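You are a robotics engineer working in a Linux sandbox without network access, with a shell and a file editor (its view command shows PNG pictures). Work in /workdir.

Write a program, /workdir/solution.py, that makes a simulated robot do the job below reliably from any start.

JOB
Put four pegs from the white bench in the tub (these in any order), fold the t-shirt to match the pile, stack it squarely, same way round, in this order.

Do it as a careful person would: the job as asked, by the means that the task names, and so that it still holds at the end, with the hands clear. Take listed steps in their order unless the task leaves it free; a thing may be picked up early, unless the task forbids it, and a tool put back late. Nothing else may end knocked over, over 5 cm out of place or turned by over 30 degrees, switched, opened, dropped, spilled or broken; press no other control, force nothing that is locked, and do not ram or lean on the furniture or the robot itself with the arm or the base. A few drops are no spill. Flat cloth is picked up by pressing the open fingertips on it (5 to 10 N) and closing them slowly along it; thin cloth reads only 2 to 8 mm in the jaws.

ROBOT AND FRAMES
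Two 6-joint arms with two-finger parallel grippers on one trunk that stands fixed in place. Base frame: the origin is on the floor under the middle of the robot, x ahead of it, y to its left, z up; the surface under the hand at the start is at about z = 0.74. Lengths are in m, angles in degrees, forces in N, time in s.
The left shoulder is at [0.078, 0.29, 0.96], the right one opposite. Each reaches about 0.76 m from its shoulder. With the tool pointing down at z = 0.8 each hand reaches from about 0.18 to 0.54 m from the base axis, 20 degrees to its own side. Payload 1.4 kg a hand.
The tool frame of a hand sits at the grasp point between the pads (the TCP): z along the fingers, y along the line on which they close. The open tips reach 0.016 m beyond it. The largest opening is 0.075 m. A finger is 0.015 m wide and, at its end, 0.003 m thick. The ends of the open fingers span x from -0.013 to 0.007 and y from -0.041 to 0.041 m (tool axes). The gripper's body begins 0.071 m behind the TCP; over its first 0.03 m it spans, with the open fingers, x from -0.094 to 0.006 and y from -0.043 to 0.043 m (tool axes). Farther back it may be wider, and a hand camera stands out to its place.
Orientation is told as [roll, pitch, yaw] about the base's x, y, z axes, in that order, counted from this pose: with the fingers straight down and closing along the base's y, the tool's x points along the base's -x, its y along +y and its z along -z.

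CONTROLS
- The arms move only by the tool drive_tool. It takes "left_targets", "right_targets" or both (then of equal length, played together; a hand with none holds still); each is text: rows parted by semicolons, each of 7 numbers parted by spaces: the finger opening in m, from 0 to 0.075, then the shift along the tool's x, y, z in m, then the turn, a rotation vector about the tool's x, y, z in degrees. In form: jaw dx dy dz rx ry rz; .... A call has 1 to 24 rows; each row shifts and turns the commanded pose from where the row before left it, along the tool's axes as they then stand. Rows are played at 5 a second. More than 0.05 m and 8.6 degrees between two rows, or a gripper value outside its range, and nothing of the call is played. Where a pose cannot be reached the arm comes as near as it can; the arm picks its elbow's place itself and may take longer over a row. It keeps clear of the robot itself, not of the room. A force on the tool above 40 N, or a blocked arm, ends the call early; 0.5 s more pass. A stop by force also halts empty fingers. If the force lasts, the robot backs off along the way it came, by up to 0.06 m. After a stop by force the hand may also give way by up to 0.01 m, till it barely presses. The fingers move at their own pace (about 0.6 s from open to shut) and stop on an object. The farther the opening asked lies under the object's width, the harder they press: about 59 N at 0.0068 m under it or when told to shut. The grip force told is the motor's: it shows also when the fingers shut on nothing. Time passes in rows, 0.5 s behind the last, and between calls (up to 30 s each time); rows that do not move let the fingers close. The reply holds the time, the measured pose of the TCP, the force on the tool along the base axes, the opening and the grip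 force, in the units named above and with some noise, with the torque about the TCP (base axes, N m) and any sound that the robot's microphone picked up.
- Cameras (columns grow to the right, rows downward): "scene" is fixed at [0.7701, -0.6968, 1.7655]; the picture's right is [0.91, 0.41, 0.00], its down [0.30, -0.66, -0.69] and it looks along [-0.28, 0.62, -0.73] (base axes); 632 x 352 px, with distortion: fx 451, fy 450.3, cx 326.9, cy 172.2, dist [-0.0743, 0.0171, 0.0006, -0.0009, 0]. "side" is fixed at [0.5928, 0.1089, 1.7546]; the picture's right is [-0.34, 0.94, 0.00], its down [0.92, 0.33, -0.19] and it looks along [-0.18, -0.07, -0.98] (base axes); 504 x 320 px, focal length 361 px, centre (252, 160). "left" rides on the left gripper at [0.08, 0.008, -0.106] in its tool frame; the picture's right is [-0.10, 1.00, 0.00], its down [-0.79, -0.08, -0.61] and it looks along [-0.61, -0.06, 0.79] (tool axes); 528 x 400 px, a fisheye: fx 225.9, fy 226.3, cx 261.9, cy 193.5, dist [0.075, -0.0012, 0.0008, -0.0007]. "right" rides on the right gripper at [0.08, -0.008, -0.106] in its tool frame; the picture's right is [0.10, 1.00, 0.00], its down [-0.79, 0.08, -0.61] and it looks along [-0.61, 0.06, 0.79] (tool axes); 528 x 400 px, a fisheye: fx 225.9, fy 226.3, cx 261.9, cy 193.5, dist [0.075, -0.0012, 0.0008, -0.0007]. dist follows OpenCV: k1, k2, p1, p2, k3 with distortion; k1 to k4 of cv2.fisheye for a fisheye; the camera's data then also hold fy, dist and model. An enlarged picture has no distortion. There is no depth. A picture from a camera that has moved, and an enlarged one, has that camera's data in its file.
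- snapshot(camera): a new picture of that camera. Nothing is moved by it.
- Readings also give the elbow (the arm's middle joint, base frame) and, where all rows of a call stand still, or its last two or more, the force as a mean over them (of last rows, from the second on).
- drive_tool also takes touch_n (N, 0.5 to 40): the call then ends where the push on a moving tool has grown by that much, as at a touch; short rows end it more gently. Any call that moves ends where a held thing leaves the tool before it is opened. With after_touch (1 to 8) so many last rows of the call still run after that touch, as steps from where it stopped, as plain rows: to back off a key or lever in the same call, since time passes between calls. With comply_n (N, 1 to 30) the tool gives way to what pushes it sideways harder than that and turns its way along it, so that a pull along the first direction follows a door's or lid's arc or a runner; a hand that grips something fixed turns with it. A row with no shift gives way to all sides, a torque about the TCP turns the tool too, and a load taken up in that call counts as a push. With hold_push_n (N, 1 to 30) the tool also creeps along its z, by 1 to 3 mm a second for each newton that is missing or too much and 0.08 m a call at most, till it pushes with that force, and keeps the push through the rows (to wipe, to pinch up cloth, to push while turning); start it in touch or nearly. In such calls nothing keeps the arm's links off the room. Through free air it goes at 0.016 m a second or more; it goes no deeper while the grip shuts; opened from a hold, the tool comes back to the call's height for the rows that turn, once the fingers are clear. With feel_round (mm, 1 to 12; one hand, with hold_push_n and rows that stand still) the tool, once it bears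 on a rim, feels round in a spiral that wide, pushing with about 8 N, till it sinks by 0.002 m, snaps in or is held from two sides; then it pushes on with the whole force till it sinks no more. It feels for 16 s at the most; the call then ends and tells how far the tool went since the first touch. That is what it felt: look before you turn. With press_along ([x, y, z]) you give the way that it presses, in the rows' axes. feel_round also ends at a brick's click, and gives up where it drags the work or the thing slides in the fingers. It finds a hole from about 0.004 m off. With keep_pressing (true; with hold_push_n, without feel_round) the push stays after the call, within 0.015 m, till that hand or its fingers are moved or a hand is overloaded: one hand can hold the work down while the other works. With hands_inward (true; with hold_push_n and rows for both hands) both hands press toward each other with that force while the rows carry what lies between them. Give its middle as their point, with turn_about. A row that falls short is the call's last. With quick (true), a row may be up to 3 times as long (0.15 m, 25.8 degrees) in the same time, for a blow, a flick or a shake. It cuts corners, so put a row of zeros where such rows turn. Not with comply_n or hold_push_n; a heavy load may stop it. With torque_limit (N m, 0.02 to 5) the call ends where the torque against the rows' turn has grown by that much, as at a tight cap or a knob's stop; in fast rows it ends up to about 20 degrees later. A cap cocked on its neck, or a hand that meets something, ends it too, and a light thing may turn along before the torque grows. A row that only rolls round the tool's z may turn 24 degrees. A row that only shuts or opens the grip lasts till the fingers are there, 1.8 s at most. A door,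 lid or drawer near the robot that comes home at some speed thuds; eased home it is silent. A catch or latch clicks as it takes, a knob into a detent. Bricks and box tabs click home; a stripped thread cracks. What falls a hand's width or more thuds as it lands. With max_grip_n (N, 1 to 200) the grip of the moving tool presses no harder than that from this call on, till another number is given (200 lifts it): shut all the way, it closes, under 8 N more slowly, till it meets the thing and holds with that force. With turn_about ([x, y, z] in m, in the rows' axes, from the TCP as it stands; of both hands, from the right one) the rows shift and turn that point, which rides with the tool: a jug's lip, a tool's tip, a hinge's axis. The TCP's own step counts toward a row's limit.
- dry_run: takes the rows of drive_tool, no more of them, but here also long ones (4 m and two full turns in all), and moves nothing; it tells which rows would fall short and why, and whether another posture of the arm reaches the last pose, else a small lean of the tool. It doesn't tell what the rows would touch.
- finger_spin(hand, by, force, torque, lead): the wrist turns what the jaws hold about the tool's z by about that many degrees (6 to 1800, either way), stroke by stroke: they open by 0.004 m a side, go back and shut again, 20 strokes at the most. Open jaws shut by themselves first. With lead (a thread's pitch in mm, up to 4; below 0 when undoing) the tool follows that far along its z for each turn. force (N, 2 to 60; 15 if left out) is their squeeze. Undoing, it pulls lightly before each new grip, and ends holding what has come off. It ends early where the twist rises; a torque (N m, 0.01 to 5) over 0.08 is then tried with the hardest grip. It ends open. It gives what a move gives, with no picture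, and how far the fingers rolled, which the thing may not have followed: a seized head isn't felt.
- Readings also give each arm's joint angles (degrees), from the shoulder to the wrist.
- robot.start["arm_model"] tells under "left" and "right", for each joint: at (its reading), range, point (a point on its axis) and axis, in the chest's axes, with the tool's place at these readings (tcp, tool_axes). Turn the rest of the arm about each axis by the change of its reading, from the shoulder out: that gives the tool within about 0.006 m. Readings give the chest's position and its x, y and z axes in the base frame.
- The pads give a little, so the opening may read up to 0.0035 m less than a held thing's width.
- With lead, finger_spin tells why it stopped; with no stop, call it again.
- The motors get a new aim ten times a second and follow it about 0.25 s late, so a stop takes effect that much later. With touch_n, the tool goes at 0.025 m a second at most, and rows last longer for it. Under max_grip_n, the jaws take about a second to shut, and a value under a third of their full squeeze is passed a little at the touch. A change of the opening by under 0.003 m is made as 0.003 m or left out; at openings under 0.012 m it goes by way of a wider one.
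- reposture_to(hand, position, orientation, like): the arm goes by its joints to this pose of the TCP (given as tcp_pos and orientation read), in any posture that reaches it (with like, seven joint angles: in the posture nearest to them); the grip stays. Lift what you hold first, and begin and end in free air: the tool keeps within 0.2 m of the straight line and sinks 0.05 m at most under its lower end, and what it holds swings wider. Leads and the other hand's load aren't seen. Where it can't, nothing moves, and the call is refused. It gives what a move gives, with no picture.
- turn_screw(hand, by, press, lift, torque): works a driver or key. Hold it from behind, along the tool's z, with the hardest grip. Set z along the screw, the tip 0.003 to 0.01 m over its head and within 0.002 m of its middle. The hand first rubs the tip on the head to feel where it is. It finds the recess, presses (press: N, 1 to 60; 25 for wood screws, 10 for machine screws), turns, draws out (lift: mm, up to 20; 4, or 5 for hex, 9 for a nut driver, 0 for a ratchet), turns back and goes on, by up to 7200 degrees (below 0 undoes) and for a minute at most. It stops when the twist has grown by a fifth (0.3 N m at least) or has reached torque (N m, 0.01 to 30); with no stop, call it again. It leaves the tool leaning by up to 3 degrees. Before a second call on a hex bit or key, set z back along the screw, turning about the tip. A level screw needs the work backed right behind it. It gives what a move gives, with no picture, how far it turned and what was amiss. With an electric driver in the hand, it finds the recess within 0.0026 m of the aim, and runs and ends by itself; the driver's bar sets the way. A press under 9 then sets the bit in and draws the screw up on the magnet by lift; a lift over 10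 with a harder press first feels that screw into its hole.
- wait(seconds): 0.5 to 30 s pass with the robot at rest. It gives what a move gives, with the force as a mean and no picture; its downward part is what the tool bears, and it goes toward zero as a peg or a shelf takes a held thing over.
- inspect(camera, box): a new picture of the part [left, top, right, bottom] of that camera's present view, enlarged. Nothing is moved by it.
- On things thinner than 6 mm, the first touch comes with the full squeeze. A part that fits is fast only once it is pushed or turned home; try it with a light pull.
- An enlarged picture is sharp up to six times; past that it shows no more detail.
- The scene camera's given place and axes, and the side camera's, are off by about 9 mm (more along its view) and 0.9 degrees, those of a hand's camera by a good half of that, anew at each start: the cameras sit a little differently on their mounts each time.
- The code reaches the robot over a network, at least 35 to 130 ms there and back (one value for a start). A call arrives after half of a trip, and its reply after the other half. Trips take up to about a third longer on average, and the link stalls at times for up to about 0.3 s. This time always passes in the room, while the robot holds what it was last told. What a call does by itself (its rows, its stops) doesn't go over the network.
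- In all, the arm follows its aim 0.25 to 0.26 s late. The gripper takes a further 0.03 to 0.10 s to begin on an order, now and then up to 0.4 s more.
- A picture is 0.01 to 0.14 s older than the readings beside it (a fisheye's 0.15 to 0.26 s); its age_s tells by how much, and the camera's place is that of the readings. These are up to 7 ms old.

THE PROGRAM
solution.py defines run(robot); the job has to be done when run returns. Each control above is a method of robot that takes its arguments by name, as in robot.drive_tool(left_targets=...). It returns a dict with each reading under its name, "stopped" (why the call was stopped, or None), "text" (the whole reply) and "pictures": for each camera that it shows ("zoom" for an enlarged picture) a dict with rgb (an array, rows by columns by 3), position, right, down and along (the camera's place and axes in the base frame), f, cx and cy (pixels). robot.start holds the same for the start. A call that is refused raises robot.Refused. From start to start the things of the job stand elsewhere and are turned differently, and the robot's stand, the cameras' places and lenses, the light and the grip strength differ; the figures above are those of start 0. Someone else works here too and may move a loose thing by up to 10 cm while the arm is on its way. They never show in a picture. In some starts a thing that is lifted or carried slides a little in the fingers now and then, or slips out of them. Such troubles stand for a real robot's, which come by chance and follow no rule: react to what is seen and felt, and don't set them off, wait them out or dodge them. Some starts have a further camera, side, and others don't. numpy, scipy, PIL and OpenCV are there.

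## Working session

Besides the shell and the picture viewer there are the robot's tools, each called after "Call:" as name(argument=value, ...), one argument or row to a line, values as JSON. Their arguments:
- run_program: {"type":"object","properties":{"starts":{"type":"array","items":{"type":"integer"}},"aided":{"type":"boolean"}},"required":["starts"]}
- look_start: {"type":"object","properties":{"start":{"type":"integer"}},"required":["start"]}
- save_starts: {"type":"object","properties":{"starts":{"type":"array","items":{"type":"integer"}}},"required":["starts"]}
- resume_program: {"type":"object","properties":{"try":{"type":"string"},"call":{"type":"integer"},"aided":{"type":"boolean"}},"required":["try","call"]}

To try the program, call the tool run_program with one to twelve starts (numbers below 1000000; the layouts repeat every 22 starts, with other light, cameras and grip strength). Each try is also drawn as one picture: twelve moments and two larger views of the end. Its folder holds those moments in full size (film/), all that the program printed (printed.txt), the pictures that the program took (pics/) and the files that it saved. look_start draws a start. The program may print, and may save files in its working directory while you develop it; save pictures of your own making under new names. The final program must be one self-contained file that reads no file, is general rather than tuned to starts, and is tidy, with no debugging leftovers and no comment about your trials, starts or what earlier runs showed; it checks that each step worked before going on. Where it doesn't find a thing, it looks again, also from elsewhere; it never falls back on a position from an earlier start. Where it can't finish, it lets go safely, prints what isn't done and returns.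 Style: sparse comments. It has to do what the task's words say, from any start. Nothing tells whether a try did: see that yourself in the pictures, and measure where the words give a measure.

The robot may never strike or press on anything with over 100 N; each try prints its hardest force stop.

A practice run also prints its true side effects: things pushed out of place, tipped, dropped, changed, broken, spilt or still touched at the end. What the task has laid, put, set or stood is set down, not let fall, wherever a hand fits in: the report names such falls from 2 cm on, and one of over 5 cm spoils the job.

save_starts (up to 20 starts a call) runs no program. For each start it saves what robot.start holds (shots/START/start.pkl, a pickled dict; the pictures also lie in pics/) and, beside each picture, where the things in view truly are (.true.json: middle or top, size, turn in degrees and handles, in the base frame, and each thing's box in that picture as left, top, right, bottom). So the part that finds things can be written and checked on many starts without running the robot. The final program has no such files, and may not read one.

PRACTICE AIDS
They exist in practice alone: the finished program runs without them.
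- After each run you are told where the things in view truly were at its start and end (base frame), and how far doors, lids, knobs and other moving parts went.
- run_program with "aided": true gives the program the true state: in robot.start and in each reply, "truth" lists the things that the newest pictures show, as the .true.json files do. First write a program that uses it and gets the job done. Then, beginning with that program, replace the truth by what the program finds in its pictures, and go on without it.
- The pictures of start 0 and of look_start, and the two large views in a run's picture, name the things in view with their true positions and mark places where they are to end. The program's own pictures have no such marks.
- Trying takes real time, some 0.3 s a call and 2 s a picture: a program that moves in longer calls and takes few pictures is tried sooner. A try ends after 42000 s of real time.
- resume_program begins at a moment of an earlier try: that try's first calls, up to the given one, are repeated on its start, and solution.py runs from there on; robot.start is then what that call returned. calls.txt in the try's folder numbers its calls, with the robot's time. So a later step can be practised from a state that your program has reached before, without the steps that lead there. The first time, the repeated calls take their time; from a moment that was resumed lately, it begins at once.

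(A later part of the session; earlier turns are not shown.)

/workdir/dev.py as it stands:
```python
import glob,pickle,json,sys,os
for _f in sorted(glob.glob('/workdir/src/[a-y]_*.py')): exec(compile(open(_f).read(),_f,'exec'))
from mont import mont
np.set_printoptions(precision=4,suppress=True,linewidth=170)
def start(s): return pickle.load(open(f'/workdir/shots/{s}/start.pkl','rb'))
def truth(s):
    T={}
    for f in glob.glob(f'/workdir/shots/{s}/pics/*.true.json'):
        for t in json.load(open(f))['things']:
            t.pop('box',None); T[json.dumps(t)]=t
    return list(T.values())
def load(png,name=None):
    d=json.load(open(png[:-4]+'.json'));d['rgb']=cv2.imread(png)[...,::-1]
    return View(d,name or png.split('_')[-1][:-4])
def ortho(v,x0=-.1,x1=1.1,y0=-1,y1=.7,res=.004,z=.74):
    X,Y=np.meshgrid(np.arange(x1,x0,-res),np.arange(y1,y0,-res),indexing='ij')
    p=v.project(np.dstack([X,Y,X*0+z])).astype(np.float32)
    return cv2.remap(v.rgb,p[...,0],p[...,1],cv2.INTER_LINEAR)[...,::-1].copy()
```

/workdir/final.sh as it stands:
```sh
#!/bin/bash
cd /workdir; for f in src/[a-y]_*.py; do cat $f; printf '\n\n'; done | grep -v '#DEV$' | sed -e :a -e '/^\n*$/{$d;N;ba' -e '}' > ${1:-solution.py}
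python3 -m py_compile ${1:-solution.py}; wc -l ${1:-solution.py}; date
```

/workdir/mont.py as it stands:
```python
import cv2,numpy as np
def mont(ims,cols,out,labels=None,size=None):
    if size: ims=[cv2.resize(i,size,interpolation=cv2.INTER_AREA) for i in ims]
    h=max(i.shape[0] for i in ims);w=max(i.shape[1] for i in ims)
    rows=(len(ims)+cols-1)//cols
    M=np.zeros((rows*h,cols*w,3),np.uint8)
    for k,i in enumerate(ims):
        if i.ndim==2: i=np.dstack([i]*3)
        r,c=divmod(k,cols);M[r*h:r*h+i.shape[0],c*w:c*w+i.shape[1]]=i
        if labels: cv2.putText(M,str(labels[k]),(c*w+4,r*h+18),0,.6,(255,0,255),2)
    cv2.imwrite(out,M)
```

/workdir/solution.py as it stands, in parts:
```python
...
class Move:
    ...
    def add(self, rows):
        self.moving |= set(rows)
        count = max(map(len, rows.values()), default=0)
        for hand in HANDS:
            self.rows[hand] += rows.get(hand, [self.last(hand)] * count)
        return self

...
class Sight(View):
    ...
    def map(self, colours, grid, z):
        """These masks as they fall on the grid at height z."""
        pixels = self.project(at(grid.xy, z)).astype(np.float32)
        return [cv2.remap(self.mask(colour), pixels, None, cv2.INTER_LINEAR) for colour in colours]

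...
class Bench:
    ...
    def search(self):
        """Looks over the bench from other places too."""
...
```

```bash
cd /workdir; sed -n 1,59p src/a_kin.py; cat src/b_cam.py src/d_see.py
```

```text
import contextlib
import itertools
from collections import Counter, namedtuple

import cv2
import numpy as np
from scipy import ndimage, optimize
from scipy.spatial import cKDTree
from scipy.spatial.transform import Rotation

HANDS = ("left", "right")
SIGN = {"left": 1.0, "right": -1.0}
OTHER = {"left": "right", "right": "left"}
UP = np.array([0.0, 0.0, 1.0])
DOWNWARD = np.diag([-1.0, 1.0, -1.0])
BENCH = 0.74
OPEN = 0.075
TIP = 0.016
JOINTS = [0, 1, 3, 4, 5, 6]
STRAIGHT = 12.0
STIFFNESS = np.array([75.0, 75, 75, 14, 14, 14])
HAND_BALLS = np.array([[-0.044, 0, -0.168, 0.036], [-0.048, 0, -0.11, 0.043],
                       [0.038, 0, -0.11, 0.012], [0.092, 0, -0.118, 0.02]])
CAMERA_BALLS = (13, 14)
FINGER_BALLS = np.array([[-0.078, 0.013, -0.063, 0.021], [-0.014, 0.013, -0.064, 0.021],
                         [-0.009, 0.005, -0.026, 0.014], [-0.003, 0.001, 0.005, 0.011]])


class Failure(Exception):
    """A step could not be done."""


# ---------------------------------------------------------------- geometry

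def unit(v):
    v = np.asarray(v, float)
    return v / (np.linalg.norm(v, axis=-1, keepdims=True) + 1e-12)


def norm(v):
    return np.linalg.norm(v, axis=-1)


def wrap(angle, period=360.0):
    return (angle + period / 2) % period - period / 2


def heading(v):
    v = np.asarray(v, float)
    return np.degrees(np.arctan2(v[..., 1], v[..., 0]))


def way(angle):
    return np.stack([np.cos(np.radians(angle)), np.sin(np.radians(angle))], -1)


def at(xy, z):
    xy = np.asarray(xy, float)
    return np.stack(np.broadcast_arrays(xy[..., 0], xy[..., 1], z), -1)
# ---------------------------------------------------------------- cameras

class View:
    """One picture with its lens and its (correctable) pose."""

    def __init__(self, picture, name):
        self.name = name
        self.rgb = np.ascontiguousarray(picture["rgb"], np.uint8)
        self.pos = np.array(picture["position"], float)
        axes = np.array([picture["right"], picture["down"], picture["along"]], float).T
        self.axes = Rotation.from_matrix(axes).as_matrix()
        self.focal = np.array([picture["f"], picture.get("fy", picture["f"])], float)
        self.centre = np.array([picture["cx"], picture["cy"]], float) - 0.5
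        self.model = picture.get("model")
        self.dist = np.array(picture.get("dist", np.zeros(5)), float)
        self.size = np.array(self.rgb.shape[1::-1])

    def _bend(self, xy):
        k, r2 = self.dist, (xy ** 2).sum(-1, keepdims=True)
        x, y = xy[..., :1], xy[..., 1:]
        shear = np.concatenate([2 * k[2] * x * y + k[3] * (r2 + 2 * x * x),
                                k[2] * (r2 + 2 * y * y) + 2 * k[3] * x * y], -1)
        return xy * (1 + r2 * (k[0] + r2 * (k[1] + r2 * k[4]))) + shear

    def _spread(self, angle):
        k, a2 = self.dist, angle ** 2
        return angle * (1 + a2 * (k[0] + a2 * (k[1] + a2 * (k[2] + a2 * k[3]))))

    def project(self, points):
        c = (np.asarray(points, float) - self.pos) @ self.axes
        if self.model == "fisheye":
            r = norm(c[..., :2])[..., None] + 1e-12
            angle = np.arctan2(r, c[..., 2:])
            xy, seen = c[..., :2] / r * self._spread(angle), angle < 1.05
        else:
            xy = c[..., :2] / np.maximum(c[..., 2:], 1e-6)
            seen = norm(xy)[..., None] < 1.6
            xy = self._bend(np.clip(xy, -2, 2))
        return np.where(seen, xy * self.focal + self.centre, -1e4)

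    def local_rays(self, pixels):
        goal = (np.asarray(pixels, float) - self.centre) / self.focal
        if self.model == "fisheye":
            r = norm(goal)[..., None] + 1e-12
            table = np.linspace(0, 1.5, 300)
            angle = np.interp(r, self._spread(table), table)
            return np.concatenate([goal / r * np.sin(angle), np.cos(angle)], -1)
        xy = goal.copy()
        for _ in range(10):
            xy += goal - self._bend(xy)
        return unit(np.concatenate([xy, np.ones_like(xy[..., :1])], -1))

    def ground(self, pixels, z=BENCH):
        rays = self.local_rays(pixels) @ self.axes.T
        return (self.pos + rays * ((z - self.pos[2]) / np.minimum(rays[..., 2], -1e-3))[..., None])[..., :2]

    def inside(self, pixels, border=0):
        return ((pixels >= border) & (pixels <= self.size - 1 - border)).all(-1)
# ---------------------------------------------------------------- seeing

COLOURS = {
    "cloth": lambda r, g, b: (g > 1.3 * r + 0.015) & (b > 1.2 * r) & (g > 0.78 * b),
    "red": lambda r, g, b: (r > 1.55 * g + 0.03) & (r > 1.5 * b) & (g - b < 0.33 * (r - g)),
    "yellow": lambda r, g, b: (b < 0.58 * g - 0.012) & (g > 0.62 * r) & (r > 0.95 * g),
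    "ochre": lambda r, g, b: (b < 0.8 * g - 0.012) & (r > 0.92 * g) & (r < 1.3 * g) & (g > 0.35),
    "floor": lambda r, g, b: (r > 1.2 * g + 0.01) & (g > 1.12 * b),
    "white": lambda r, g, b: (g > 0.4) & (r < 1.2 * g) & (g < 1.15 * r) & (g < 1.3 * b) & (b < 1.2 * g),
}
MARK_HEIGHT = {"peg": BENCH + 0.008, "tub": BENCH + 0.028, "print": BENCH + 0.04}

Mark = namedtuple("Mark", "kind frame ray")
Outline = namedtuple("Outline", "points normals")
Match = namedtuple("Match", "score frame found")


class Grid:
    """A metric raster over a part of the bench."""

    def __init__(self, low, high, step):
        self.low, self.step = np.array(low, float), step
        self.xy = np.dstack(np.meshgrid(*(np.arange(a, b, step) for a, b in zip(low, high)), indexing="ij"))

    def sample(self, image, points):
        cells = np.moveaxis((np.asarray(points) - self.low) / self.step, -1, 0)
        return ndimage.map_coordinates(image.astype(np.float32), cells.reshape(2, -1), order=1).reshape(cells.shape[1:])

    def within(self, frame, half):
        return (abs(frame.local(self.xy)) < half).all(-1)

    def blobs(self, mask, least):
        """The connected parts of a mask that have at least this area, the largest first."""
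        _, labels, stats, _ = cv2.connectedComponentsWithStats(mask.astype(np.uint8))
        areas = stats[:, cv2.CC_STAT_AREA] * self.step ** 2
        return [labels == k for k in np.argsort(-areas) if k and areas[k] >= least]

    def outline(self, mask):
        rings = cv2.findContours(mask.astype(np.uint8), cv2.RETR_EXTERNAL, cv2.CHAIN_APPROX_NONE)[0]
        ring = self.low + max(rings, key=len)[:, 0, ::-1] * self.step
        points, normals = outline_of(ndimage.gaussian_filter1d(ring, 1, axis=0, mode="wrap"))
        return Outline(points + normals * self.step / 2, normals)


def morph(mask, operation, cells):
    disc = cv2.getStructuringElement(cv2.MORPH_ELLIPSE, (2 * cells + 1,) * 2)
    return cv2.morphologyEx(mask.astype(np.uint8), operation, disc) > 0


def filled(mask, convex=False):
    solid = np.zeros(mask.shape, np.uint8)
    for ring in cv2.findContours(mask.astype(np.uint8), cv2.RETR_EXTERNAL, cv2.CHAIN_APPROX_SIMPLE)[0]:
        cv2.fillPoly(solid, [cv2.convexHull(ring) if convex else ring], 1)
    return solid > 0


def box_of(points):
    """The least rectangle round the points: a frame along its length, and its size."""
    centre, size, angle = cv2.minAreaRect(np.float32(points))
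    return Frame(centre, angle + 90 * (size[0] < size[1])), np.sort(size)[::-1]


def corners_of(half):
    return np.array([[1, 1], [-1, 1], [-1, -1], [1, -1]]) * half


def outline_of(polygon):
    """Points a centimetre apart along a closed line, anticlockwise, with outward normals."""
    ring = np.vstack([polygon, polygon[:1]])
    if cv2.contourArea(np.float32(ring), True) < 0:
        ring = ring[::-1]
    along = np.r_[0, np.cumsum(norm(np.diff(ring, axis=0)))]
    marks = np.linspace(0, along[-1], max(int(along[-1] / 0.01), 4), endpoint=False)
    points = np.c_[np.interp(marks, along, ring[:, 0]), np.interp(marks, along, ring[:, 1])]
    return Outline(points, way(heading(np.roll(points, -1, 0) - np.roll(points, 1, 0)) - 90))


def settle(outline, shape, frame):
    """Slides a shape onto those stretches of an outline that nearly agree with it."""
    tree = cKDTree(np.c_[shape.points, 0.02 * shape.normals])
    for reach in (0.03, 0.022, 0.016, 0.014, 0.014):
        points = frame.local(outline.points)
        gap, near = tree.query(np.c_[points, 0.02 * outline.normals @ frame.axes.T])
        normals, weight = shape.normals[near], np.maximum(1 - (gap / reach) ** 2, 0)
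        slope = np.c_[normals, points[:, 0] * normals[:, 1] - points[:, 1] * normals[:, 0]] * weight[:, None]
        miss = ((points - shape.points[near]) * normals).sum(1)
        step = np.linalg.solve(slope.T @ slope + np.diag([0.3, 0.3, 0.01]), slope.T @ (miss * weight))
        frame = Frame(frame.world(step[:2]), frame.yaw + np.degrees(step[2]))
    ring = np.float32(shape.points)
    strays = sum(cv2.pointPolygonTest(ring, point, True) < -0.018 for point in points.tolist())
    seen = cKDTree(np.c_[points, 0.02 * outline.normals @ frame.axes.T]).query(tree.data)[0] < 0.017
    return Match(0.01 * (np.maximum(1 - (gap / 0.02) ** 2, 0).sum() - 0.5 * strays), frame, seen)


def matches(outline, shape, count=8):
    """The best ways to lay a shape on an outline, by letting edges of like direction vote."""
    centre, middle = outline.points.mean(0), shape.points.mean(0)
    turns = np.round((heading(outline.normals)[:, None] - heading(shape.normals)) / 4).astype(int)
    turns = (turns[..., None] + np.arange(-2, 3)) % 90
    turned = np.array([Frame((0, 0), 4 * k).world(shape.points - middle) for k in range(90)])
    cells = (outline.points - centre)[:, None, None] - turned[turns, np.arange(len(shape.points))[:, None]]
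    cells = np.round(cells / 0.01).astype(int) + 32
    keep = ((cells >= 0) & (cells < 64)).all(-1)
    votes = np.bincount((turns * 4096 + cells[..., 0] * 64 + cells[..., 1])[keep], minlength=90 * 4096)
    votes = cv2.blur(votes.reshape(-1, 64).astype(np.float32), (3, 3)).reshape(90, 64, 64)
    found = []
    for _ in range(count):
        k, i, j = np.unravel_index(votes.argmax(), votes.shape)
        votes[np.arange(k - 3, k + 4) % 90, max(i - 5, 0):i + 6, max(j - 5, 0):j + 6] = 0
        guess = Frame(centre + 0.01 * np.array([i - 32, j - 32]), 4 * k)
        found.append(settle(outline, shape, Frame(guess.world(-middle), guess.yaw)))
    return sorted(found, key=lambda match: -match.score)


class Sight(View):
    """A picture together with the arms' posture, sorted into colours."""

    def __init__(self, picture, name, body):
        super().__init__(picture, name)
        self.joints, self.jaws = {h: body.joints(h) for h in HANDS}, {h: body.width(h) for h in HANDS}
        pos, axes = body.reading(name) if name in HANDS else (np.zeros(3), np.eye(3))
        self.mount = axes.T @ (self.pos - pos), axes.T @ self.axes
        self.seat = name, name in HANDS and abs(self.joints[name] - PARK).max() < 4
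        self.masks = {}
        patch = self.project(at(Grid((0.3, -0.65), (0.8, 0.4), 0.02).xy, BENCH))
        patch = self.rgb[tuple(patch[self.inside(patch)].astype(int).T[::-1])]
        patch = patch if len(patch) > 20 else self.rgb[::8, ::8].reshape(-1, 3)
        white = np.median(patch[patch.min(1) >= np.percentile(patch.min(1), 80)], 0)
        self.colour = np.moveaxis(self.rgb / np.float32(np.maximum(white, 1)), -1, 0)
        self.masks["clear"] = self.unhidden(body)

    def unhidden(self, body):
        """Where neither an arm, the trunk nor a shelf over the bench is in the way."""
        clear = np.ones(self.rgb.shape[:2], np.float32)
        ring = way(np.arange(0, 360, 30))
        edge = outline_of(corners_of(TRUNK_HALF - 0.02)).points
        shapes = [np.vstack([at(edge, z) for z in TRUNK_HEIGHTS])]
        for hand in HANDS:
            balls = body.arm[hand].balls(self.joints[hand], self.jaws[hand])
            if hand == self.name:
                pos, axes = body.reading(hand)
                finger = np.array([[-0.004, 0.022], [0.005, 0.022], [0.034, -0.05], [0.022, -0.1], [-0.004, -0.15]])
                finger = finger + [self.jaws[hand] / 2, 0]
                for part in (finger, finger * [-1, 1], np.vstack([finger[2:], finger[:1:-1] * [-1, 1]])):
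                    shapes.append(pos + 0.006 * axes[:, 0] + outline_of(part).points @ axes[:, 1:].T)
                balls = balls[:9]
            for ball in balls:
                ray = unit(ball[:3] - self.pos)
                across = unit(np.cross(ray, [0.6, 0.8, 0.01]))
                shapes.append(ball[:3] + (ball[3] + 0.015) * ring @ [across, np.cross(ray, across)])
        brown = morph((self.mask("floor") + self.mask("yellow") > 0) & (self.name not in HANDS), cv2.MORPH_CLOSE, 2)
        for ring in cv2.findContours(brown.astype(np.uint8), cv2.RETR_EXTERNAL, cv2.CHAIN_APPROX_SIMPLE)[0]:
            spots = np.float32(self.ground(ring[:, 0]))
            if spots[:, 0].min() > 0.4 and cv2.contourArea(spots) > 0.05 and not self.inside(ring, 1).all():
                cv2.fillPoly(clear, [ring], 0)
                cv2.fillPoly(self.mask("yellow"), [ring], 0)
        for pixels in map(self.project, shapes):
            pixels = pixels[pixels[:, 0] > -9e3]
            if len(pixels) > 2:
                cv2.fillConvexPoly(clear, cv2.convexHull(np.int32(pixels)), 0)
        return clear

    def mask(self, colour):
        if colour not in self.masks:
            if colour == "garment":
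                mask = filled(morph(self.mask("cloth"), cv2.MORPH_CLOSE, 1))
            elif colour == "tub":
                mask = filled(morph(self.mask("yellow"), cv2.MORPH_CLOSE, 2), convex=True)
            elif colour == "print":
                mask = self.mask("ochre") * filled(morph(self.mask("cloth"), cv2.MORPH_CLOSE, 2), convex=True)
            elif colour == "peg":
                mask = self.mask("red") > self.mask("tub")
            else:
                mask = COLOURS[colour](*self.colour)
            self.masks[colour] = mask.astype(np.float32)
        return self.masks[colour]

    def map(self, colours, grid, z):
        """These masks as they fall on the grid at height z."""
        pixels = self.project(at(grid.xy, z)).astype(np.float32)
        return [cv2.remap(self.mask(colour), pixels, None, cv2.INTER_LINEAR) for colour in colours]

    def marks(self, kinds=tuple(MARK_HEIGHT)):
        """The pegs, the tub and the yellow of a shirt's print, where they are wholly in view."""
        found = []
        for kind in kinds:
            mask = morph(self.mask(kind), cv2.MORPH_CLOSE, 2).astype(np.uint8)
            for ring in cv2.findContours(mask, cv2.RETR_EXTERNAL, cv2.CHAIN_APPROX_NONE)[0]:
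                ring = ring[:, 0]
                if len(ring) < 14 or not self.inside(ring, 2).all() or not self.mask("clear")[tuple(ring.T[::-1])].all():
                    continue
                hull = self.ground(cv2.convexHull(ring)[:, 0], MARK_HEIGHT[kind])
                box, (length, width) = box_of(hull)
                fits = {"peg": 0.05 < length < 0.115 and 0.007 < width < 0.048,
                        "tub": 0.11 < length < 0.22 and 0.085 < width < 0.19,
                        "print": 0.09 < length < 0.18 and 0.018 < width < 0.06}[kind]
                if fits and 0.1 < box.origin[0] < 0.9 and abs(box.origin[1]) < 0.8 \
                        and self.local_rays(ring)[:, 2].min() > 0.52:
                    mass = cv2.moments(np.float32(hull * 1000))
                    centre = np.array([mass["m10"], mass["m01"]]) / mass["m00"] / 1000
                    yaw = heading([mass["mu20"] - mass["mu02"], 2 * mass["mu11"]]) / 2
                    found.append(Mark(kind, Frame(centre, yaw), unit(at(centre, MARK_HEIGHT[kind]) - self.pos) @ self.axes))
        return found


def footprint(sights, colour, grid, heights, unseen=0.0):
    """How surely each cell has the colour at all these heights; steep views count the most."""
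    total, weights = unseen * 1e-6, 1e-6
    for sight in sights:
        shown, clear = np.min([sight.map((colour, "clear"), grid, z) for z in heights], 0)
        slant = ((grid.xy - sight.pos[:2]) ** 2).sum(-1) / (sight.pos[2] - BENCH) ** 2
        weight = (clear > 0.99) / (0.15 + slant)
        total, weights = total + shown * weight, weights + weight
    return total / weights


class Eyes:
    """Takes pictures, and works out from shared marks where the cameras and the hands truly are."""

    def __init__(self, body):
        self.body = body
        self.cameras = [name for name in ("side", "scene") + HANDS if name in body.now["pictures"]]
        self.errors, self.mounts = {}, {}

    def camera_pose(self, name, joints, mount, error):
        pos, axes = self.body.arm[name].forward(joints) if name in HANDS else (np.zeros(3), np.eye(3))
        return pos + axes @ (mount[0] + error[3:]), axes @ mount[1] @ turn(error[:3])

    def correct(self, sight):
        error = self.errors.get(sight.seat, np.zeros(6))
        sight.pos, sight.axes = self.camera_pose(sight.name, sight.joints.get(sight.name), sight.mount, error)
        return sight

    def look(self, name):
        self.body.call("snapshot", camera=name)
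        keep(name, self.body.now)  #DEV
        sight = Sight(self.body.now["pictures"][name], name, self.body)
        self.mounts[name] = sight.mount
        return self.correct(sight)

    def overview(self):
        return [self.look(name) for name in self.cameras]

    def postures(self, hand, low, high, count):
        """Free postures of one arm with its hand inside a box, and where its camera is in each."""
        arm, dice = self.body.arm[hand], np.random.default_rng(0)
        pos = dice.uniform(low, high, (count, 3))
        out = arm.bearing(pos)
        axes = facing(out + dice.uniform(-100, 100, count), dice.uniform(0, 55, count), out + dice.normal(0, 25, count))
        joints, room = arm.solve(pos, axes)
        joints = joints[room.min(1) > 8]
        joints = joints[np.minimum(*self.body.gaps({hand: joints}, dict.fromkeys(HANDS, OPEN))[hand]).min(1) > 0.045]
        return joints, *self.camera_pose(hand, joints, self.mounts[hand], np.zeros(6))

    def viewpoints(self, hand, marks, count):
        """Unlike working postures of one arm from which its camera sees many of the marks."""
        middle, half = np.array([0.45, 0.075 * SIGN[hand], 0.99]), np.array([0.2, 0.275, 0.11])
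        joints, pos, axes = self.postures(hand, middle - half, middle + half, 1500)
        lines = (marks - pos[:, None]) @ axes
        x, y, z = np.moveaxis(unit(lines), -1, 0)
        worth = (((z > 0.66) & (y > -0.62) & (y < 0.5 * abs(x) - 0.28)) / np.sqrt(norm(lines))).sum(1) + 0.01
        chosen, novelty = [], np.full(len(joints), 90.0)
        for _ in range(count):
            chosen.append(joints[np.argmax(worth * novelty ** 2)])
            novelty = np.minimum(novelty, norm(joints - chosen[-1]))
        return sorted(chosen, key=lambda q: -q[5])

    def lookout(self, hand, point):
        """The posture from which a hand's camera sees all round a point, most steeply and closely."""
        joints, pos, axes = self.postures(hand, point + [-0.2, -0.2, 0.22], point + [0.2, 0.2, 0.42], 12000)
        if not len(joints):
            raise Failure("the hand cannot get there to look")
        ring = at(point[:2] + 0.165 * way(np.arange(0, 360, 20)), point[2])
        x, y, _ = np.moveaxis(unit((ring - pos[:, None]) @ axes), -1, 0)
        hidden = np.max([-0.68 - y, y - 0.8 * abs(x) + 0.13, abs(x) - 0.8, 0 * x], (0, 2))
        return joints[np.argmin(3 * hidden + norm(pos[:, :2] - point[:2]) + 0.3 * pos[:, 2])]

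    def pair_marks(self, sights, reach):
        """Tells which marks in these pictures are the same thing."""
        things, sightings = [], []
        for sight in sights:
            marks = sight.marks()
            shifts = [xy - m.frame.origin for m in marks for kind, xy in things if kind == m.kind]
            shifts = np.array([shift for shift in shifts if norm(shift) < reach] or [np.zeros(2)])
            agreement = np.maximum(0.035 - norm(shifts[:, None] - shifts), 0).sum(1)
            shift = shifts[np.argmax(agreement - 0.1 * norm(shifts))]
            for mark in marks:
                gaps = [norm(xy - mark.frame.origin - shift) + (kind != mark.kind) for kind, xy in things]
                number = int(np.argmin(gaps + [0.045]))
                if number == len(things):
                    things.append((mark.kind, mark.frame.origin + shift))
                sightings.append((sight, number, mark.ray))
        return things, sightings

    def calibrate(self, sights):
        """Fits the joints' offsets, the cameras' seats and the marks' places to all sightings at once."""
        for reach in (0.1, 0.02):
            things, sightings = self.pair_marks(sights, reach)
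            if len(sightings) < len(things) + 6:
                raise Failure("too few things are in view to calibrate on")
            groups = {}
            for sight, number, ray in sightings:
                groups.setdefault(sight.seat, []).append((sight, sight.joints.get(sight.name, 0), number, ray))
            groups = {seat: [np.array(column) for column in zip(*rows)] for seat, rows in groups.items()}
            places = np.array([at(xy, MARK_HEIGHT[kind]) for kind, xy in things])
            spread = np.concatenate([[1.0, 1.4, 1.6, 2.1, 1.4, 2.1] * 2]
                                    + [np.repeat([0.4, 0.003] if name in HANDS else [0.55, 0.007], 3) for name, _ in groups]
                                    + [[0.05, 0.05, 0.001 if kind == "peg" else 0.004] for kind, _ in things])

            def misfit(x):
                bias, errors, shifts = np.split(x * spread, [12, 12 + 6 * len(groups)])
                self.errors = dict(zip(groups, errors.reshape(-1, 6)))
                for hand, offsets in zip(HANDS, bias.reshape(2, 6)):
                    self.body.arm[hand].bias = offsets
                parts = [x]
                for seat, (seen_in, joints, numbers, rays) in groups.items():
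                    pos, axes = self.camera_pose(seat[0], joints, seen_in[0].mount, self.errors[seat])
                    lines = (places + shifts.reshape(-1, 3))[numbers] - pos
                    blur = np.array([0.001 if things[k][0] == "peg" else 0.003 for k in numbers])
                    miss = (unit(lines) - apply(axes, rays)) / np.hypot(0.002, blur / norm(lines))[:, None]
                    parts.append((miss / (1 + (miss ** 2).sum(1, keepdims=True) / 9) ** 0.35).ravel())
                return np.concatenate(parts)

            misfit(optimize.least_squares(misfit, np.zeros(len(spread)), max_nfev=60).x)
            for sight in sights:
                self.correct(sight)
```

```bash
cd /workdir && ./final.sh && python3 - <<'E'
import ast,re,collections,builtins
s=open('solution.py').read();t=ast.parse(s)
names=collections.Counter(re.findall(r'[A-Za-z_]\w*',s))
defs=set()
for n in ast.walk(t):
    if isinstance(n,(ast.FunctionDef,ast.ClassDef)): defs.add(n.name)
    if isinstance(n,ast.Name) and isinstance(n.ctx,ast.Store): defs.add(n.id)
    if isinstance(n,ast.Attribute) and isinstance(n.ctx,ast.Store): defs.add(n.attr)
    if isinstance(n,ast.alias): defs.add((n.asname or n.name).split('.')[0])
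    if isinstance(n,ast.arg): defs.add(n.arg)
print('once',[d for d in defs if names[d]<2])
used={n.id for n in ast.walk(t) if isinstance(n,ast.Name) and isinstance(n.ctx,ast.Load)}
print('undefined',[u for u in used if u not in defs and not hasattr(builtins,u)])
attrs={n.attr for n in ast.walk(t) if isinstance(n,ast.Attribute) and isinstance(n.ctx,ast.Load)}
print('attr never read',{n.attr for n in ast.walk(t) if isinstance(n,ast.Attribute) and isinstance(n.ctx,ast.Store)}-attrs)
for f in ast.walk(t):
    if isinstance(f,ast.FunctionDef):
        st={n.id for n in ast.walk(f) if isinstance(n,ast.Name) and isinstance(n.ctx,ast.Store)}|{a.arg for a in f.args.args}
        ld={n.id for n in ast.walk(f) if isinstance(n,ast.Name) and isinstance(n.ctx,ast.Load)}
        if st-ld-{'_','self'}: print('unused in',f.name,st-ld-{'_','self'})
        if f.name not in used|attrs|{'run','__init__'}: print('never called',f.name)
L=s.split('\n');print([(i+1,len(l)) for i,l in enumerate(L) if len(l)>125]);print(max(map(len,L)),sum(len(l)>120 for l in L))
print([l for l in L if re.search(r'\b(log|draw|held|open|print|pickle|truth|time)\(',l)])
E
```

```text
2079 solution.py
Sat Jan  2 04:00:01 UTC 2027
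once []
undefined ['refusal']
attr never read {'hand'}
unused in size_up {'sight'}
[(555, 130), (1048, 129), (1116, 132), (1123, 131), (1306, 133), (1307, 140), (1342, 127), (1645, 126), (1713, 138), (1737, 130), (1774, 136), (1777, 140), (1909, 130), (1916, 133), (1917, 136), (1925, 133), (1938, 129), (1940, 136)]
140 46
['    return np.percentile(np.hypot(*np.gradient(np.log(shade + 0.01)))[3:-3, 3:-3], 90)', '    print("Not done: %s. Last trouble: %s." % (undone, job.trouble) if undone else "The job is done.")']
```

```bash
cd /workdir && awk 'length>120 {print NR": "$0}' solution.py; grep -n 'Arm(' src/*.py exp/devlib.py sim/*.py dev.py | head; grep -n '\.hand\b' src/*.py exp/devlib.py show.py | head
```

```text
306:     return np.min([off_box(balls, middle, TRUNK_HALF, low, TRUNK_HEIGHTS[1]), off_box(balls, middle, (0.04, 0.04), 0.9, 2.0),
376:         for other, trunk, around in self.gaps({h: q for h, (q, _) in solved.items()}, dict.fromkeys(HANDS, jaw)).values():
476:             middle = len(holding) > 1 and self.plan({h: [Station([0.4, 0.11 * SIGN[h], BENCH + 0.05], 0)] for h in HANDS})
481:         move.follow({h: [(at(move.last(h).pos, self.picked_at[h].pos[2] + 0.004), move.last(h).axes)] for h in holding}) \
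551:                              for k, share in enumerate(shares)] for h in hands for pos, axes, was, press in [self.last(h)]})
555:         return self.add({h: [self.last(h)._replace(press=press) for press in np.linspace(self.last(h).press, force, rows + 1)[1:]]
810:                 if len(ring) < 14 or not self.inside(ring, 2).all() or not self.mask("clear")[tuple(ring.T[::-1])].all():
822:                     found.append(Mark(kind, Frame(centre, yaw), unit(at(centre, MARK_HEIGHT[kind]) - self.pos) @ self.axes))
926:                                     + [np.repeat([0.4, 0.003] if name in HANDS else [0.55, 0.007], 3) for name, _ in groups]
1007:         plan = self.body.plan({hand: [Station(at(xy, BENCH + height), arm.bearing(xy) if yaw is None else yaw, SUPPLE)]})
1048:         self.tub = self.tub and self.find_tub(Grid(self.tub.origin - 0.12, self.tub.origin + 0.12, 0.003)) or self.find_tub(grid)
1107:         """Follows the pile from where it was, or finds it by its print; its frame points from the fold to the collar."""
1114:             guesses = [Frame(f.origin - PRINT_PLACE * way(f.yaw + side), f.yaw + side) for f in prints for side in (90, -90)]
1116:                      if not self.pile or abs(wrap(guess.yaw - self.pile.yaw)) < 60 and norm(guess.origin - self.pile.origin) < 0.16]
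1123:         gaps = [distance_to(points, thing, half) - 0.03 for thing, half in ((self.tub, TUB_HALF), (self.pile, PILE_HALF)) if thing]
1267:             tips = at(spot + np.outer([0.04, 0, 0, 0.085, 0.075], pull), BENCH + np.array([0.07, 0.028, 0.001, 0.001, 0.08]))
1293:         self.move_tub([Frame(spot, yaw) for yaw in yaws if yaw % 180 == 0], [Frame(spot, yaw) for yaw in yaws if yaw % 180],
1294:                       [Frame(halfway, yaw) for yaw in yaws], [Frame(middle, self.bench.tub.yaw + spin) for spin in (0, 25)])
1306:                       *([Frame(home.origin + short * inward, home.yaw + spin) for spin in (0, -10, 10)] for short in (0.014, 0.027)),
1307:                       *([Frame(spot, home.yaw + spin)] for spot in (home.origin + 0.15 * inward, TUB_HANDOVER) for spin in (0, turned / 2)))
1342:         Move(body).take(plan, 1, speed=0.15).take(plan, 2, speed=0.05).pause(1).grip([hand], 0, 4).pause(2).play(max_grip_n=30)
1346:         Move(body).take(plan, 3, speed=0.06).take(plan, 4, 5, speed=0.13).pause(1).take(plan, 6, speed=0.04).pause(1).play()
1436:         """Wherever a cuff and a shoulder meet in a sleeve's tip: how flawed it is, that tip and the shoulders' far end."""
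1464:             best = misfit, Frame(Frame((0, 0), trial).world((lines[:2] - lines[2:]) / 2), trial), (lines[:2] + lines[2:]) / 2
1516:     def __init__(self, body, pinches, course, hands=HANDS, turns=0.0, firm=LEVEL, guide=LOOSE, floor=BENCH, inset=INSET):
1525:                      (at(spots, floor - PINCH_DEPTH), 0, firm, RIGID), (at(points, floor - PINCH_DEPTH), 0, LOOSE, RIGID)]
1534:                                    for places, turned, firm, tie in steps] for i, h in enumerate(self.hands)}, jaw, flips)
1566:         move.pause(1).grip(self.hands, 0.028, 2).pause(1).take(plan, -2, speed=0.14).take(plan, -1, speed=0.3).park().play()
1645:         if not pairs and self.held is not None and 0.26 < norm(self.held[0] - self.held[1]) < 0.38 and shape.shoulders_away():
1655:         edges = sorted(shape.edges(), key=lambda edge: 0.25 * self.just_held(edge[1]) - self.dice.normal(edge[0], doubt))
1713:         end = max(self.bench.near(lane + np.array([-0.23, 0.23])).max() + 0.04, 0.325 if creased else 0.305) - span / 2 * frame.axes[0, 1]
1716:                   for x, z in ((0, height), (-slope[0], height - slope[1]), (end + 0.06, BENCH + 0.07), (end, BENCH + 0.02))]
1737:         self.grips = np.clip(self.grips + np.clip(off[:2], -0.015, 0.015) * [0.3, -0.4], CREASE_GRIPS - 0.01, CREASE_GRIPS + 0.01)
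1774:             points = np.array([shape.edge_on(Frame(frame.world([0, side]), frame.yaw + 180)) for side in sides]) + inset * frame.axes[0]
1777:             if holds := self.folds(pinches, arc(at(points, BENCH + 0.005), at(frame.world(ends), BENCH + 0.032), [0.125] * 2), firm, inset):
1884:         """The right hand's view from straight above a place, the cloth whose rim is that high, and the prints on its top."""
1890:         prints = [Frame(sight.ground(sight.project(at(mark.frame.origin, MARK_HEIGHT["print"])), top), mark.frame.yaw - 90)
1909:         mark = next((mark for mark in prints if beyond(mark.origin - PRINT_PLACE * box.frame.axes[0], box.frame, 0.06) < 0), None)
1916:             self.corners = self.packet.local([shape.corner_near(corner) for corner in box.frame.world(corners_of(box.half)[[2, 1]])])
1917:             flaws = [*abs(self.half - PACKET_HALF) / 0.01, box.excess / 0.016, (1 - box.fill) / 0.08, abs(self.emblem.origin[1]) / 0.03]
1921:         """Finds the packet by its print; tells how far any cloth overhangs the pile, and whether the top lies smooth."""
1925:         sight, _, outline, prints = self.from_above((bench.pile if share == 1 else self.packet).origin, floor, floor + PACKET_HEIGHT)
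1938:         self.bench.pile = nudged(pile, 0.006, 1.8, lambda frame: np.maximum(extents(frame.world(rim)) - seen - 0.002, 0) / 0.002)
1940:         self.packet = nudged(self.packet, 0.003, 2, lambda frame: (np.maximum(under, extents(frame.world(core)) + 0.02) - seen) / 0.012)
1964:             pulls = way(packet.yaw + heading(grip) + np.arange(-60, 61, 15)) * np.geomspace(0.004, 0.12, 24)[:, None, None]
1969:                 options.append((misalignment(end, pile), grip, inset, track, np.linspace(0, wrap(end.yaw - packet.yaw), 3)))
src/c_body.py:85:        self.arm, self.model = ({h: Arm(h, self.now["arm_model"][h], chest) for h in HANDS} for _ in range(2))
sim/bot.py:114:        s.arm={h:Arm(h,S['arm_model'][h],np.array(S['chest position'])) for h in HANDS};s.cam={k:dict(v) for k,v in S['pictures'].items() if not(noside and k=='side')};s.mount={}
src/a_kin.py:99:        self.hand = hand
```

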